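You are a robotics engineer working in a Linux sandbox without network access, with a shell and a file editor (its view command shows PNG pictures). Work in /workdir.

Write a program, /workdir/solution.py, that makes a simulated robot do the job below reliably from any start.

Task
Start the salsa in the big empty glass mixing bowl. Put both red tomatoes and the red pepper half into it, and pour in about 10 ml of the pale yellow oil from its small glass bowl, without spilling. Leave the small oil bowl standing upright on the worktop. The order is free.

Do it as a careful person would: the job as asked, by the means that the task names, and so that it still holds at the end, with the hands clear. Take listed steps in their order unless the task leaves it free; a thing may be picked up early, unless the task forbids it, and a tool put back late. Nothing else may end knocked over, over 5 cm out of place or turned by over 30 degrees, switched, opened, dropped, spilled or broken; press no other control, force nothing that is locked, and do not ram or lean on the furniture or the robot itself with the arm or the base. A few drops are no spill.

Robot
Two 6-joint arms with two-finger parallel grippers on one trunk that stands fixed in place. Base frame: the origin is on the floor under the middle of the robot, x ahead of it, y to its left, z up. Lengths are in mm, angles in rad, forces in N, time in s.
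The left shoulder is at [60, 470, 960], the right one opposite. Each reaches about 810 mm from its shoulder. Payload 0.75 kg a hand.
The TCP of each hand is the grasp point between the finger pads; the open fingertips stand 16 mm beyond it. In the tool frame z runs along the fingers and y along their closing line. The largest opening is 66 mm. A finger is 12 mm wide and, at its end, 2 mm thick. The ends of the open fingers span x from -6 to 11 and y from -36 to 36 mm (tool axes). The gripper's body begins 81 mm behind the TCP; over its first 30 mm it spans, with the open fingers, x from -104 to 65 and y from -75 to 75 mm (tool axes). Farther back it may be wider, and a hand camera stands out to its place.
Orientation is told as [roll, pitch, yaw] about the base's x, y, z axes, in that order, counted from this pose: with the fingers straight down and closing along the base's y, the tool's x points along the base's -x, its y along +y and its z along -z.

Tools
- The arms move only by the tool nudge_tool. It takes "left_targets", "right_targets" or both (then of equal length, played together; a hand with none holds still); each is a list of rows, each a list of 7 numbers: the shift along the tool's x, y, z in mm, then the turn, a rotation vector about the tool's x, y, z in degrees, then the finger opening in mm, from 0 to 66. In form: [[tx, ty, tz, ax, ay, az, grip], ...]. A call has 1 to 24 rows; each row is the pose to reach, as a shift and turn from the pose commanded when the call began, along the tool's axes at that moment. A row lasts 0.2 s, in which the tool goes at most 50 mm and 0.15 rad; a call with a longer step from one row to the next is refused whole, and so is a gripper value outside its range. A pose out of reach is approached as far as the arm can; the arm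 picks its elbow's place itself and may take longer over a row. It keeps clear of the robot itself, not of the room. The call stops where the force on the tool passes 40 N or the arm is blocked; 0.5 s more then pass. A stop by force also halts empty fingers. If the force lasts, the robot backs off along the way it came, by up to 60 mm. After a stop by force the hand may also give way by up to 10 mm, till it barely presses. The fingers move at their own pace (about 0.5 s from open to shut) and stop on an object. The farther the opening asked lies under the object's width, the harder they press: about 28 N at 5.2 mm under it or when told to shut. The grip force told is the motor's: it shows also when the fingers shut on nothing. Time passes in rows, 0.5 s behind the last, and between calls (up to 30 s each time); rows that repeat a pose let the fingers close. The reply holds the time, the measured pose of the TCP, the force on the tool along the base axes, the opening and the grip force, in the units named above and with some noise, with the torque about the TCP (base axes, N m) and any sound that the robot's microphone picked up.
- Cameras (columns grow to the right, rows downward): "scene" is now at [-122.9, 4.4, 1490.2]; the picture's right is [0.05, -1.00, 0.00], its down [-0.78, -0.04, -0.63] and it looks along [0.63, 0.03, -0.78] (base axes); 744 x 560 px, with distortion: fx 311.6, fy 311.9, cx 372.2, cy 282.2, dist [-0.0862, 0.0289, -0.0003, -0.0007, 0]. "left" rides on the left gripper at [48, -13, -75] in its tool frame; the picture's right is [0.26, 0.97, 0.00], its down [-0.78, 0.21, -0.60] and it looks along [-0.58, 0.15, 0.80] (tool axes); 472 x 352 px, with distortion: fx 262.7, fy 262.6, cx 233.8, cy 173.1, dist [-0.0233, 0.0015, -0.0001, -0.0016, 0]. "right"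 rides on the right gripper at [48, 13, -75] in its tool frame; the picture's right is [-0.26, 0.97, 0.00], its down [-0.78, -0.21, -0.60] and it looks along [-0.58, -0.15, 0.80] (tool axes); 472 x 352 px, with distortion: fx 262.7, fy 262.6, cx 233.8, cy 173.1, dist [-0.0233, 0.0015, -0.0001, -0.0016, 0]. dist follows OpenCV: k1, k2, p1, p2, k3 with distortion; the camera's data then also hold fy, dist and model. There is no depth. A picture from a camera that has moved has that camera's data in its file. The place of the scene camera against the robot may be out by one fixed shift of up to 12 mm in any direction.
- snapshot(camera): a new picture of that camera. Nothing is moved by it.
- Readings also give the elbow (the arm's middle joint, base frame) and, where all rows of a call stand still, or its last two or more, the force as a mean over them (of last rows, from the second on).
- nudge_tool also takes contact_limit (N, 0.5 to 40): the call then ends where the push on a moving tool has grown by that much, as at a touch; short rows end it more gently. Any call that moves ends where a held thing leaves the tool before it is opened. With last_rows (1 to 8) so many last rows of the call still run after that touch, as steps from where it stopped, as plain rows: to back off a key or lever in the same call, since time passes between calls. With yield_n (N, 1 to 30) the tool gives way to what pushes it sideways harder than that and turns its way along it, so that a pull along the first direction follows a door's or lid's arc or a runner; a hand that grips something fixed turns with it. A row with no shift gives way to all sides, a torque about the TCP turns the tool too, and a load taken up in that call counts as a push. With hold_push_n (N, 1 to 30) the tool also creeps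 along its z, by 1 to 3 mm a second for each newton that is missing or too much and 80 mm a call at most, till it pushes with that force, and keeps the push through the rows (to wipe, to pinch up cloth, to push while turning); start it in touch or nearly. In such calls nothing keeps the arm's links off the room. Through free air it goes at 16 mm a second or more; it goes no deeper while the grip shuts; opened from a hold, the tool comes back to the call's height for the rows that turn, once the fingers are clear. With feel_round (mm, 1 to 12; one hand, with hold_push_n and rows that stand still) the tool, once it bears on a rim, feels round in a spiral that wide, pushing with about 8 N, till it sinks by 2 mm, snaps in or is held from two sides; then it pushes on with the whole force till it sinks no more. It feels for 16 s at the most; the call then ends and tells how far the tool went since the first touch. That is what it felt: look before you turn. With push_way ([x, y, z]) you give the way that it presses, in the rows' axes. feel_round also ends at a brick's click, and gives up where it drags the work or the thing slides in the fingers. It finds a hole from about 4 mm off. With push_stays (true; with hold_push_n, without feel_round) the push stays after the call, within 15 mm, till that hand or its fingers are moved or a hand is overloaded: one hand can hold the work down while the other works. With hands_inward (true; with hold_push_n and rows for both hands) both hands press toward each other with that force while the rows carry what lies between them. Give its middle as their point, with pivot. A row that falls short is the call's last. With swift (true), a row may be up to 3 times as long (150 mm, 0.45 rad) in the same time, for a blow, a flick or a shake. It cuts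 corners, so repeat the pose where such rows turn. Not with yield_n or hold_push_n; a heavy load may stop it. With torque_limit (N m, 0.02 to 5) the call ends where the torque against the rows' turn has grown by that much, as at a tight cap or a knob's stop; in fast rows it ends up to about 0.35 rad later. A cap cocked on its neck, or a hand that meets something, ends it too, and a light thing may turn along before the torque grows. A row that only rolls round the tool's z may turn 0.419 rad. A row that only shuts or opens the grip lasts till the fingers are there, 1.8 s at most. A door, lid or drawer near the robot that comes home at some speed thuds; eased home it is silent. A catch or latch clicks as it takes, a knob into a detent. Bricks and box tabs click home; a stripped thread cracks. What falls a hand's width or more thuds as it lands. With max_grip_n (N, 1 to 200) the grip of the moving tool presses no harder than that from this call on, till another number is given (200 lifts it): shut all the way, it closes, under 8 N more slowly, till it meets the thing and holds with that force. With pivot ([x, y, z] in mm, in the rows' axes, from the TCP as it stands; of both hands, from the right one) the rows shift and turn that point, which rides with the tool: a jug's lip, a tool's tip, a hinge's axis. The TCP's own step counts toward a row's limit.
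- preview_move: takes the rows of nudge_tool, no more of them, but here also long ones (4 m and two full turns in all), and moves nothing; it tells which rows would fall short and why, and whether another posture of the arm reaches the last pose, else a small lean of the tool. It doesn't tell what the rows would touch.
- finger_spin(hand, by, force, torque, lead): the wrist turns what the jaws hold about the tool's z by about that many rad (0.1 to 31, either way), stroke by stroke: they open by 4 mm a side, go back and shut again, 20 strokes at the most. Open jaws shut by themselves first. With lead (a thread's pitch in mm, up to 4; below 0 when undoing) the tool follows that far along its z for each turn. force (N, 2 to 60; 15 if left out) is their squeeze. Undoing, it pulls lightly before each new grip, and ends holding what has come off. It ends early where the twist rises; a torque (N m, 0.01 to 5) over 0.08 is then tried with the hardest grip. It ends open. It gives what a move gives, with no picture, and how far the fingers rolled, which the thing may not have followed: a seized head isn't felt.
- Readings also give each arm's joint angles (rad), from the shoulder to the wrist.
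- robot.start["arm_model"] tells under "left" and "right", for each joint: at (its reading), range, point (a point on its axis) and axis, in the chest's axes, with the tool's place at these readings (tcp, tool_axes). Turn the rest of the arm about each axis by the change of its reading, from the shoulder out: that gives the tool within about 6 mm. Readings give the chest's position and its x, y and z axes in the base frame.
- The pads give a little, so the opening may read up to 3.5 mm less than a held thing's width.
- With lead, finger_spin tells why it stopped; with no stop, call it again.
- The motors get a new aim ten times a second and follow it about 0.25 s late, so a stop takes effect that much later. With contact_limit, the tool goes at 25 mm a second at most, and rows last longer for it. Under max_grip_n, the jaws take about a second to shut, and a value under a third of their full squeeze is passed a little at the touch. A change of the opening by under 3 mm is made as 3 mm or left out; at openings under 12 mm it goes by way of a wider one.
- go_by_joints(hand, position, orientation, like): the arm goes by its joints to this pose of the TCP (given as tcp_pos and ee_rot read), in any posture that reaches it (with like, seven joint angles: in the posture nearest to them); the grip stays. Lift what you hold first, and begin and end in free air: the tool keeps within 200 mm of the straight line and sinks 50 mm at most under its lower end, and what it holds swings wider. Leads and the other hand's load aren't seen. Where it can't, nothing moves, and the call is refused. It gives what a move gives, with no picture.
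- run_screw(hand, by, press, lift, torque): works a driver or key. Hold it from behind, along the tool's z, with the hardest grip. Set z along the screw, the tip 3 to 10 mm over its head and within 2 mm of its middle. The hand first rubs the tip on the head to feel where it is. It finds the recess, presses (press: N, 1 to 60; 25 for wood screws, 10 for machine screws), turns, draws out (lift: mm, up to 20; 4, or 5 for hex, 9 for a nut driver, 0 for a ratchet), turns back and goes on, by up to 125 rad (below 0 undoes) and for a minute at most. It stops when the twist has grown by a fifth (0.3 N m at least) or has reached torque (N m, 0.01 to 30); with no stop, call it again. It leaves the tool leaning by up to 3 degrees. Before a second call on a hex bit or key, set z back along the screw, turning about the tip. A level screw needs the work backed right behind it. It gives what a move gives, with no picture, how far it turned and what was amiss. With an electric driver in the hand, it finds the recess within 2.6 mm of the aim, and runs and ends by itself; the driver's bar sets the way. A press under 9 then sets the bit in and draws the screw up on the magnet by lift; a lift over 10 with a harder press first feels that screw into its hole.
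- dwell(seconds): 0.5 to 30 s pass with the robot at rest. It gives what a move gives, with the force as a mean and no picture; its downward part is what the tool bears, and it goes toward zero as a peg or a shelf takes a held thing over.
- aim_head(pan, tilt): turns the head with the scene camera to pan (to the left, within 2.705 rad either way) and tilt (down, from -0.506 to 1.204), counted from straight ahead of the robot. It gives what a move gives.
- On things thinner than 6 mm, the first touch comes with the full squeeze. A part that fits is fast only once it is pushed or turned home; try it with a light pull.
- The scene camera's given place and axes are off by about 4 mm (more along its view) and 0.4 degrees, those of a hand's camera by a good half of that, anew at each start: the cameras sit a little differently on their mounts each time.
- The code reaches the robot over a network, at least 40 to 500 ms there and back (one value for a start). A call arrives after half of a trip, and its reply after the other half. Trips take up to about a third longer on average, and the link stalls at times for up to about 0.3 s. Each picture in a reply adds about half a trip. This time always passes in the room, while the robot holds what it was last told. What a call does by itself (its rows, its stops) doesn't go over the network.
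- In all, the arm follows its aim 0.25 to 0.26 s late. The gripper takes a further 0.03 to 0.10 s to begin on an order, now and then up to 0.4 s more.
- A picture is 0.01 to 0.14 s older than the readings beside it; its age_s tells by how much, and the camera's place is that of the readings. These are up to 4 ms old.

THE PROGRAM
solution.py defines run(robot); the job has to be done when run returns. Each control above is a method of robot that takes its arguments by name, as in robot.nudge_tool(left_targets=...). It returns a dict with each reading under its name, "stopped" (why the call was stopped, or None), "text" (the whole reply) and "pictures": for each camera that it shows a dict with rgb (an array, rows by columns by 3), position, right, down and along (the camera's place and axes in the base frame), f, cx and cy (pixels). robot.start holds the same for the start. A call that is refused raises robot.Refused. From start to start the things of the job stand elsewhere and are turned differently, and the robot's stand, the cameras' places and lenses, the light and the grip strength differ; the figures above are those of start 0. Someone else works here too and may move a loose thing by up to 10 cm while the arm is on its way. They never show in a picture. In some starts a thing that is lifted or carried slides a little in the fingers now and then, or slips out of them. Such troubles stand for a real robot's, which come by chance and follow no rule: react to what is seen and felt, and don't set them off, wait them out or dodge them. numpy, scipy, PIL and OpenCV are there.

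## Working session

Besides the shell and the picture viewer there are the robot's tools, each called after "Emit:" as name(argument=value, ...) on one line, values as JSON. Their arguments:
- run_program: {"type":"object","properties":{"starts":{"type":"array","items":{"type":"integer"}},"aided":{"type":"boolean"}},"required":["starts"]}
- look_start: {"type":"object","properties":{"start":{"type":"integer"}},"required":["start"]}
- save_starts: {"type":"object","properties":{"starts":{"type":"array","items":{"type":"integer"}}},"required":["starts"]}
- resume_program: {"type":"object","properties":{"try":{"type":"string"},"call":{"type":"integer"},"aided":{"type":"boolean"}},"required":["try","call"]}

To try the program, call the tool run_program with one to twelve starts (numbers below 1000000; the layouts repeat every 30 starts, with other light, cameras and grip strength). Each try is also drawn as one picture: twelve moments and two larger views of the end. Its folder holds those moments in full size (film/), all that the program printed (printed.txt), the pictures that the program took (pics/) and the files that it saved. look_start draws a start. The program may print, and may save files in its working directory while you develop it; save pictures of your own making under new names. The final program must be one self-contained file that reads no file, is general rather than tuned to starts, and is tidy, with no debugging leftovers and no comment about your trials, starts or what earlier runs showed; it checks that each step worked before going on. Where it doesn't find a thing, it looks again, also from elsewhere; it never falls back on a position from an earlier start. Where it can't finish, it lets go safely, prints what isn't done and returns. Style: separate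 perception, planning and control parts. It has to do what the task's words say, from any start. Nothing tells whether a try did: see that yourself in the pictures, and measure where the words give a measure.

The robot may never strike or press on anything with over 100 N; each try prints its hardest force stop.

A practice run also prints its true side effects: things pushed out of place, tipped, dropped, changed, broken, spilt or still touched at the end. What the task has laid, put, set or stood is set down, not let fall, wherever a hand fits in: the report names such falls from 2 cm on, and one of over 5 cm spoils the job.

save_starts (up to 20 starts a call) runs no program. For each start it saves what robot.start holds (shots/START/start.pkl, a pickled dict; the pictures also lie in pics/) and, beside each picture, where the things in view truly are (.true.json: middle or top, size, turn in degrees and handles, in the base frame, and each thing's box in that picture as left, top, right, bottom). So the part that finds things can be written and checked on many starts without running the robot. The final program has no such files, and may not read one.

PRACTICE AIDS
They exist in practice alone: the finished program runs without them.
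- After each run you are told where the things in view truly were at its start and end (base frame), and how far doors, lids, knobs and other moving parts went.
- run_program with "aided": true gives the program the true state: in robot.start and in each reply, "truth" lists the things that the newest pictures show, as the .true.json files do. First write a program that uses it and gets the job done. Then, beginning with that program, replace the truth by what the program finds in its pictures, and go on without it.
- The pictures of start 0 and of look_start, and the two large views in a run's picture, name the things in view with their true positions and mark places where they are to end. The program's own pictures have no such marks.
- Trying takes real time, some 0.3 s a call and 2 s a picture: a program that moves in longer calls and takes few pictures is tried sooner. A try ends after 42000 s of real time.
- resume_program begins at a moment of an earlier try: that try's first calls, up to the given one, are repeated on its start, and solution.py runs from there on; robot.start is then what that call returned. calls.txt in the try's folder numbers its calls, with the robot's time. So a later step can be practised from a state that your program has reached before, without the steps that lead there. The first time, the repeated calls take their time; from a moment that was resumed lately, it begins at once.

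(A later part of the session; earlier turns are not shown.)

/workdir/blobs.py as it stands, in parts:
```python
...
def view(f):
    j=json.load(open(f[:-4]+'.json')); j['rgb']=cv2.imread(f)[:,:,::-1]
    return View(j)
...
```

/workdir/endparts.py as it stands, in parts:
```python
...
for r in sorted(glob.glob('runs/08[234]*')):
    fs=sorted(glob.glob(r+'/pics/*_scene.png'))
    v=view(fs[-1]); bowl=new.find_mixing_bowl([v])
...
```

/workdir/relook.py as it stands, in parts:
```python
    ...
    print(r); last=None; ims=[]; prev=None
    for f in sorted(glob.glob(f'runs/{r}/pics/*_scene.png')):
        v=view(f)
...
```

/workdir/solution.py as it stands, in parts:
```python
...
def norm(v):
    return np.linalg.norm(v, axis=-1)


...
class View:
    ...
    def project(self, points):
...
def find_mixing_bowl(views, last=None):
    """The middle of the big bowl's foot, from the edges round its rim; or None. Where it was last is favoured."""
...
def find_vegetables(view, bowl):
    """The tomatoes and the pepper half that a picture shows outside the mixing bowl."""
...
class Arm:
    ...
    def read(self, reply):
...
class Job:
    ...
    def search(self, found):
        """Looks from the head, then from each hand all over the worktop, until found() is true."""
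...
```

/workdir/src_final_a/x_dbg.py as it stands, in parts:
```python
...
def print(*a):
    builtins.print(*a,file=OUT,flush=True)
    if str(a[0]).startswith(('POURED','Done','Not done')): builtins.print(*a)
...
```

Emit:
run_program(starts=[530,531,532,533,534,535,536,537,538,539])

```text
start 530: the program ran to its end; ended at 328 s after 163 calls; force stops 0; side effects: none; picture: runs/096_start530/film.png
truly, at the start (base frame, mm): tomato middle [589.0, 298.0, 923.0]; glass mixing bowl middle [526.0, -58.0, 949.0], turned 60.0 degrees; tomato middle [515.0, 214.0, 921.0]; red pepper half middle [488.0, -313.0, 916.0], turned 81.0 degrees; oil bowl middle [600.0, -308.0, 919.0], turned -47.0 degrees; speckled worktop top [840.0, 0.0, 900.0], turned -90.0 degrees; teaspoon middle [560.0, 700.0, 907.0], turned -82.0 degrees
truly, at the end (base frame, mm): tomato middle [548.0, -44.0, 926.0]; glass mixing bowl middle [526.0, -58.0, 949.0], turned 60.0 degrees; tomato middle [501.0, -28.0, 928.0]; red pepper half middle [508.0, -81.0, 921.0], turned 94.0 degrees; oil bowl middle [604.0, -310.0, 919.0], turned -54.0 degrees; speckled worktop top [840.0, 0.0, 900.0], turned -90.0 degrees; teaspoon middle [560.0, 700.0, 907.0], turned -82.0 degrees
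Done, with 11.8 ml of oil.

start 531: the program ran to its end; ended at 243 s after 125 calls; force stops 0; side effects: none; picture: runs/096_start531/film.png
truly, at the start (base frame, mm): tomato middle [391.0, 223.0, 923.0]; glass mixing bowl middle [402.0, -84.0, 949.0], turned -90.0 degrees; tomato middle [475.0, 291.0, 921.0]; red pepper half middle [299.0, -340.0, 916.0], turned 38.0 degrees; oil bowl middle [429.0, -375.0, 919.0], turned 94.0 degrees; speckled worktop top [690.0, -50.0, 900.0], turned -90.0 degrees; teaspoon middle [410.0, 650.0, 907.0], turned -82.0 degrees; pastry brush middle [490.0, 670.0, 906.0], turned -75.0 degrees; kitchen scale middle [490.0, -770.0, 909.0], turned -86.0 degrees; kitchen scale tare button middle [408.0, -831.0, 919.0], slid to -0.0 (shut 0.0, open 2.0)
truly, at the end (base frame, mm): tomato middle [401.0, -125.0, 930.0]; glass mixing bowl middle [402.0, -84.0, 949.0], turned -90.0 degrees; tomato middle [419.0, -78.0, 926.0]; red pepper half middle [371.0, -69.0, 923.0], turned 149.0 degrees; oil bowl middle [429.0, -377.0, 919.0], turned 92.0 degrees; speckled worktop top [690.0, -50.0, 900.0], turned -90.0 degrees; teaspoon middle [410.0, 650.0, 907.0], turned -82.0 degrees; pastry brush middle [490.0, 670.0, 906.0], turned -75.0 degrees; kitchen scale middle [490.0, -770.0, 909.0], turned -86.0 degrees
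truly, parts that move: kitchen scale tare button slides from 0 (shut) to 2 (open) mm: -0 at the start, -0 to -0 on the way, -0 at the end
Done, with 11.5 ml of oil.

start 532: the program ran to its end; ended at 317 s after 158 calls; force stops 0; side effects: none; picture: runs/096_start532/film.png
truly, at the start (base frame, mm): tomato middle [407.0, 131.0, 923.0]; glass mixing bowl middle [470.0, -126.0, 949.0], turned 168.0 degrees; tomato middle [527.0, 128.0, 921.0]; red pepper half middle [382.0, -322.0, 916.0], turned -29.0 degrees; oil bowl middle [559.0, -322.0, 919.0], turned 122.0 degrees; speckled worktop top [790.0, -150.0, 900.0], turned -90.0 degrees; teaspoon middle [510.0, 550.0, 907.0], turned -82.0 degrees; pastry brush middle [590.0, 570.0, 906.0], turned -75.0 degrees
truly, at the end (base frame, mm): tomato middle [450.0, -101.0, 928.0]; glass mixing bowl middle [470.0, -126.0, 949.0], turned 168.0 degrees; tomato middle [446.0, -159.0, 929.0]; red pepper half middle [494.0, -138.0, 921.0], turned -116.0 degrees; oil bowl middle [563.0, -321.0, 919.0], turned 123.0 degrees; speckled worktop top [790.0, -150.0, 900.0], turned -90.0 degrees; teaspoon middle [510.0, 550.0, 907.0], turned -82.0 degrees; pastry brush middle [590.0, 570.0, 906.0], turned -75.0 degrees
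truly, parts that move: left middle cupboard door turns from 0 (shut) to 108 (open) degrees: 0 at the start, 0 to 0 on the way, 0 at the end; right middle cupboard door turns from 0 (shut) to 108 (open) degrees: 0 at the start, 0 to 0 on the way, 0 at the end
Done, with 9.2 ml of oil.

start 533: the program ran to its end; ended at 269 s after 140 calls; force stops 0; side effects: none; picture: runs/096_start533/film.png
truly, at the start (base frame, mm): tomato middle [510.0, 280.0, 923.0]; glass mixing bowl middle [455.0, -35.0, 949.0], turned 85.0 degrees; tomato middle [496.0, 133.0, 921.0]; red pepper half middle [411.0, -297.0, 916.0], turned 79.0 degrees; oil bowl middle [553.0, -266.0, 919.0], turned -176.0 degrees; speckled worktop top [790.0, -50.0, 900.0], turned -90.0 degrees; teaspoon middle [510.0, 650.0, 907.0], turned -82.0 degrees; pastry brush middle [590.0, 670.0, 906.0], turned -75.0 degrees
truly, at the end (base frame, mm): tomato middle [494.0, -52.0, 929.0]; glass mixing bowl middle [455.0, -35.0, 949.0], turned 85.0 degrees; tomato middle [449.0, -74.0, 927.0]; red pepper half middle [463.0, 0.0, 921.0], turned 127.0 degrees; oil bowl middle [555.0, -268.0, 919.0], turned -176.0 degrees; speckled worktop top [790.0, -50.0, 900.0], turned -90.0 degrees; teaspoon middle [510.0, 650.0, 907.0], turned -82.0 degrees; pastry brush middle [590.0, 670.0, 906.0], turned -75.0 degrees
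truly, parts that move: left middle cupboard door turns from 0 (shut) to 108 (open) degrees: 0 at the start, 0 to 0 on the way, 0 at the end; right middle cupboard door turns from 0 (shut) to 108 (open) degrees: 0 at the start, 0 to 0 on the way, 0 at the end
Trying again: the pepper half is no longer where it was.
Done, with 9.8 ml of oil.

start 534: the program ran to its end; ended at 228 s after 126 calls; force stops 0; side effects: none; picture: runs/096_start534/film.png
truly, at the start (base frame, mm): tomato middle [342.0, 261.0, 923.0]; glass mixing bowl middle [423.0, -19.0, 949.0], turned 87.0 degrees; tomato middle [545.0, 191.0, 921.0]; red pepper half middle [366.0, -269.0, 916.0], turned 35.0 degrees; oil bowl middle [501.0, -309.0, 919.0], turned 90.0 degrees; speckled worktop top [740.0, -50.0, 900.0], turned -90.0 degrees; teaspoon middle [460.0, 650.0, 907.0], turned -82.0 degrees; pastry brush middle [540.0, 670.0, 906.0], turned -75.0 degrees
truly, at the end (base frame, mm): tomato middle [411.0, -60.0, 929.0]; glass mixing bowl middle [423.0, -19.0, 949.0], turned 87.0 degrees; tomato middle [454.0, -23.0, 926.0]; red pepper half middle [404.0, 1.0, 921.0], turned 117.0 degrees; oil bowl middle [503.0, -312.0, 919.0], turned 90.0 degrees; speckled worktop top [740.0, -50.0, 900.0], turned -90.0 degrees; teaspoon middle [460.0, 650.0, 907.0], turned -82.0 degrees; pastry brush middle [540.0, 670.0, 906.0], turned -75.0 degrees
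truly, parts that move: left middle cupboard door turns from 0 (shut) to 108 (open) degrees: 0 at the start, 0 to 0 on the way, 0 at the end; right middle cupboard door turns from 0 (shut) to 108 (open) degrees: 0 at the start, 0 to 0 on the way, 0 at the end
Done, with 9.4 ml of oil.

start 535: the program ran to its end; ended at 227 s after 119 calls; force stops 0; side effects: none; picture: runs/096_start535/film.png
truly, at the start (base frame, mm): tomato middle [491.0, 203.0, 923.0]; glass mixing bowl middle [511.0, -16.0, 949.0], turned 24.0 degrees; tomato middle [649.0, 317.0, 921.0]; red pepper half middle [455.0, -247.0, 916.0], turned -139.0 degrees; oil bowl middle [593.0, -230.0, 919.0], turned -25.0 degrees; speckled worktop top [840.0, 0.0, 900.0], turned -90.0 degrees; teaspoon middle [560.0, 700.0, 907.0], turned -82.0 degrees
truly, at the end (base frame, mm): tomato middle [477.0, -1.0, 926.0]; glass mixing bowl middle [511.0, -16.0, 949.0], turned 24.0 degrees; tomato middle [533.0, -46.0, 926.0]; red pepper half middle [532.0, 9.0, 922.0], turned -170.0 degrees; oil bowl middle [594.0, -229.0, 919.0], turned -30.0 degrees; speckled worktop top [840.0, 0.0, 900.0], turned -90.0 degrees; teaspoon middle [560.0, 700.0, 907.0], turned -82.0 degrees
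truly, parts that move: left middle cupboard door turns from 0 (shut) to 108 (open) degrees: 0 at the start, 0 to 0 on the way, 0 at the end; right middle cupboard door turns from 0 (shut) to 108 (open) degrees: 0 at the start, 0 to 0 on the way, 0 at the end
Done, with 10.6 ml of oil.

start 536: the program ran to its end; ended at 245 s after 129 calls; force stops 0; side effects: none; picture: runs/096_start536/film.png
truly, at the start (base frame, mm): tomato middle [452.0, 254.0, 923.0]; glass mixing bowl middle [494.0, -7.0, 949.0], turned 102.0 degrees; tomato middle [552.0, 197.0, 921.0]; red pepper half middle [451.0, -300.0, 916.0], turned -23.0 degrees; oil bowl middle [614.0, -215.0, 919.0], turned 103.0 degrees; speckled worktop top [840.0, 0.0, 900.0], turned -90.0 degrees; teaspoon middle [560.0, 700.0, 907.0], turned -82.0 degrees
truly, at the end (base frame, mm): tomato middle [491.0, -49.0, 929.0]; glass mixing bowl middle [494.0, -7.0, 949.0], turned 102.0 degrees; tomato middle [536.0, -25.0, 929.0]; red pepper half middle [468.0, -1.0, 921.0], turned -7.0 degrees; oil bowl middle [617.0, -215.0, 919.0], turned 98.0 degrees; speckled worktop top [840.0, 0.0, 900.0], turned -90.0 degrees; teaspoon middle [560.0, 700.0, 907.0], turned -82.0 degrees
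truly, parts that move: left middle cupboard door turns from 0 (shut) to 108 (open) degrees: 0 at the start, 0 to 0 on the way, 0 at the end
Done, with 10.6 ml of oil.

start 537: the program ran to its end; ended at 248 s after 129 calls; force stops 0; side effects: none; picture: runs/096_start537/film.png
truly, at the start (base frame, mm): tomato middle [470.0, 243.0, 923.0]; glass mixing bowl middle [413.0, -58.0, 949.0], turned -80.0 degrees; tomato middle [547.0, 240.0, 921.0]; red pepper half middle [347.0, -274.0, 916.0], turned 126.0 degrees; oil bowl middle [481.0, -354.0, 919.0], turned -114.0 degrees; speckled worktop top [740.0, -50.0, 900.0], turned -90.0 degrees; teaspoon middle [460.0, 650.0, 907.0], turned -82.0 degrees; pastry brush middle [540.0, 670.0, 906.0], turned -75.0 degrees
truly, at the end (base frame, mm): tomato middle [408.0, -101.0, 929.0]; glass mixing bowl middle [413.0, -58.0, 949.0], turned -80.0 degrees; tomato middle [456.0, -61.0, 928.0]; red pepper half middle [395.0, -47.0, 920.0], turned -21.0 degrees; oil bowl middle [479.0, -356.0, 919.0], turned -115.0 degrees; speckled worktop top [740.0, -50.0, 900.0], turned -90.0 degrees; teaspoon middle [460.0, 650.0, 907.0], turned -82.0 degrees; pastry brush middle [540.0, 670.0, 906.0], turned -75.0 degrees
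truly, parts that move: right middle cupboard door turns from 0 (shut) to 108 (open) degrees: 0 at the start, 0 to 0 on the way, 0 at the end
Done, with 9.8 ml of oil.

start 538: the program ran to its end; ended at 237 s after 128 calls; force stops 0; side effects: none; picture: runs/096_start538/film.png
truly, at the start (base frame, mm): tomato middle [382.0, 246.0, 923.0]; glass mixing bowl middle [412.0, -38.0, 949.0], turned 28.0 degrees; tomato middle [477.0, 215.0, 921.0]; red pepper half middle [339.0, -320.0, 916.0], turned -88.0 degrees; oil bowl middle [481.0, -351.0, 919.0], turned 61.0 degrees; speckled worktop top [740.0, -50.0, 900.0], turned -90.0 degrees; teaspoon middle [460.0, 650.0, 907.0], turned -82.0 degrees; pastry brush middle [540.0, 670.0, 906.0], turned -75.0 degrees
truly, at the end (base frame, mm): tomato middle [404.0, -82.0, 930.0]; glass mixing bowl middle [412.0, -38.0, 949.0], turned 28.0 degrees; tomato middle [442.0, -51.0, 926.0]; red pepper half middle [404.0, -19.0, 921.0], turned 20.0 degrees; oil bowl middle [482.0, -353.0, 919.0], turned 64.0 degrees; speckled worktop top [740.0, -50.0, 900.0], turned -90.0 degrees; teaspoon middle [460.0, 650.0, 907.0], turned -82.0 degrees; pastry brush middle [540.0, 670.0, 906.0], turned -75.0 degrees
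truly, parts that move: left middle cupboard door turns from 0 (shut) to 108 (open) degrees: 0 at the start, 0 to 0 on the way, 0 at the end; right middle cupboard door turns from 0 (shut) to 108 (open) degrees: 0 at the start, 0 to 0 on the way, 0 at the end
Done, with 9.7 ml of oil.

start 539: the program ran to its end; ended at 243 s after 139 calls; force stops 0; side effects: none; picture: runs/096_start539/film.png
truly, at the start (base frame, mm): tomato middle [346.0, 271.0, 923.0]; glass mixing bowl middle [332.0, 60.0, 949.0], turned -178.0 degrees; tomato middle [470.0, 217.0, 921.0]; red pepper half middle [346.0, -219.0, 916.0], turned -93.0 degrees; oil bowl middle [454.0, -116.0, 919.0], turned 81.0 degrees; speckled worktop top [690.0, 50.0, 900.0], turned -90.0 degrees; kitchen scale middle [490.0, -670.0, 909.0], turned -86.0 degrees
truly, at the end (base frame, mm): tomato middle [309.0, 26.0, 928.0]; glass mixing bowl middle [332.0, 60.0, 949.0], turned -178.0 degrees; tomato middle [328.0, 80.0, 926.0]; red pepper half middle [374.0, 45.0, 928.0], turned 136.0 degrees; oil bowl middle [456.0, -116.0, 919.0], turned 77.0 degrees; speckled worktop top [690.0, 50.0, 900.0], turned -90.0 degrees; teaspoon middle [410.0, 750.0, 907.0], turned -82.0 degrees; kitchen scale tare button middle [408.0, -731.0, 919.0], slid to -0.0 (shut 0.0, open 2.0); kitchen scale middle [490.0, -670.0, 909.0], turned -86.0 degrees; pastry brush middle [490.0, 770.0, 906.0], turned -75.0 degrees
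truly, parts that move: kitchen scale tare button slides from 0 (shut) to 2 (open) mm: -0 at the start, -0 to -0 on the way, -0 at the end; right middle cupboard door turns from 0 (shut) to 108 (open) degrees: 0 at the start, 0 to 0 on the way, 0 at the end
Done, with 9.7 ml of oil.
```

```bash
cd /workdir && cp solution.py final_b.py && cat > endm2.py <<'E'
from blobs import *
ims=[]
for r in sorted(glob.glob('runs/09[456]_*')):
    f=sorted(glob.glob(r+'/pics/*_scene.png'))[-1]; v=view(f)
    b=find_mixing_bowl([v]); u,w=v.project(b+[20,-130,30]).astype(int)
    im=cv2.resize(cv2.imread(f)[w-62:w+62,u-120:u+120],(348,180),interpolation=cv2.INTER_CUBIC)
    cv2.putText(im,r.split('start')[1],(4,16),0,.5,(0,255,0),1); ims.append(im)
cv2.imwrite('v/m.png',np.vstack([np.hstack(ims[i:i+5]) for i in range(0,30,5)]))
for r in ('094_start513','096_start533'):
    print(r); last=None
    fs=sorted(glob.glob(f'runs/{r}/pics/*_scene.png')); b=find_mixing_bowl([view(fs[1])])
    for f in fs:
        ps=[t.centre[:2].round().tolist() for t in find_vegetables(view(f),b) if t.kind!='tomato']
        if last is None or len(ps)!=len(last) or (ps and norm(np.array(ps[0])-last[0])>5): print('  ',f.split('/')[-1],ps)
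        last=ps
E
python3 endm2.py; md5sum solution.py runs/09[456]_*/solution.py | cut -d' ' -f1 | sort | uniq -c; cat runs/09[456]_*/printed.txt | grep -o "[0-9.]* ml" | sort -n | sed -n '1p;$p'
python3 - <<'E'
import ast,re
s=open('/workdir/solution.py').read(); t=ast.parse(s)
names=[n.name for n in ast.walk(t) if isinstance(n,(ast.FunctionDef,ast.ClassDef))]
print('unused:',[n for n in set(names) if not n.startswith('__') and len(re.findall(r'\b'+n+r'\b',s))<2 and n!='run'])
print([l for l in s.split('\n') if re.search(r'\bopen\(|pickle|truth|imwrite|print\(',l)])
E
```

```text
094_start513
   000_scene.png [[517.0, -250.0]]
   173_scene.png [[551.0, -175.0]]
   195_scene.png [[690.0, -73.0]]
   197_scene.png []
096_start533
   000_scene.png [[412.0, -294.0]]
   127_scene.png [[445.0, -219.0]]
   147_scene.png [[584.0, -21.0]]
   149_scene.png []
     31 165edea075f67a2e175f887c625a9de6
8.1 ml
11.8 ml
unused: []
['                print(f"Trying again: {trouble}.")', '        print("Not done: the mixing bowl was not found.")', '    print("Not done: " + "; ".join(left) + "." if left else f"Done, with {job.oil_poured():.1f} ml of oil.")']
```

View /workdir/v/m.png

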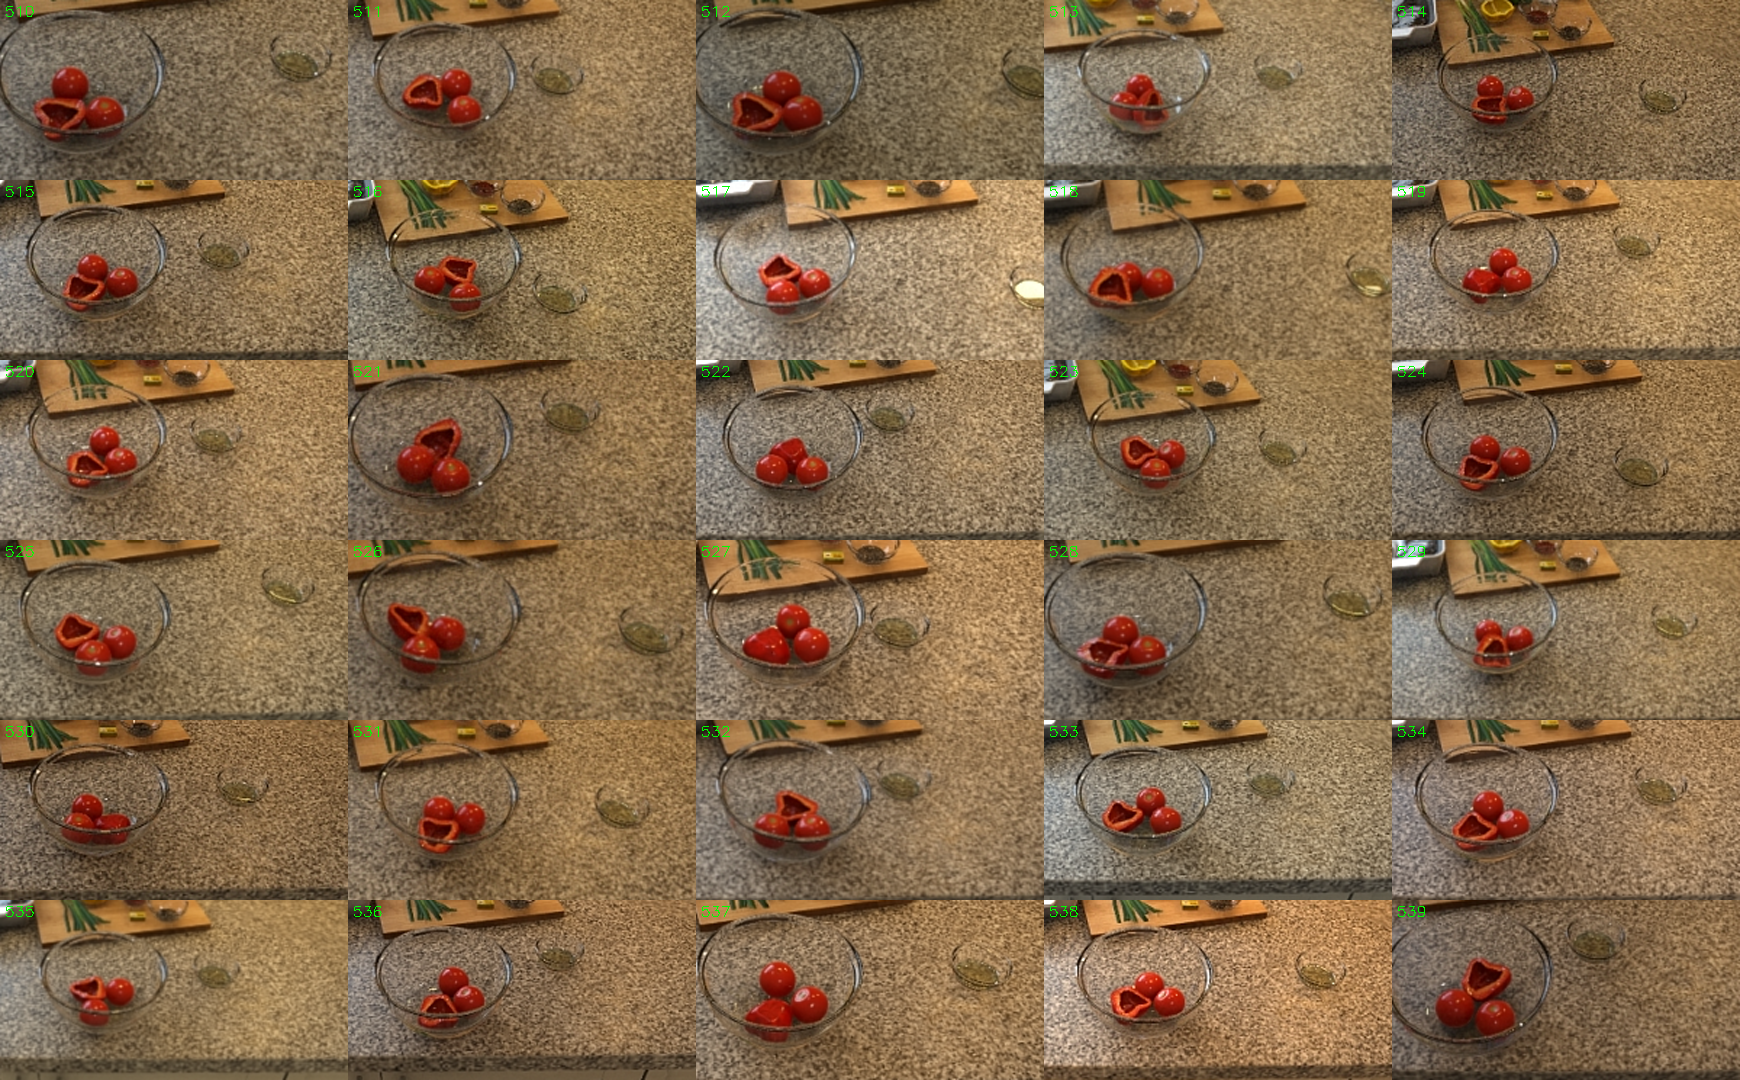

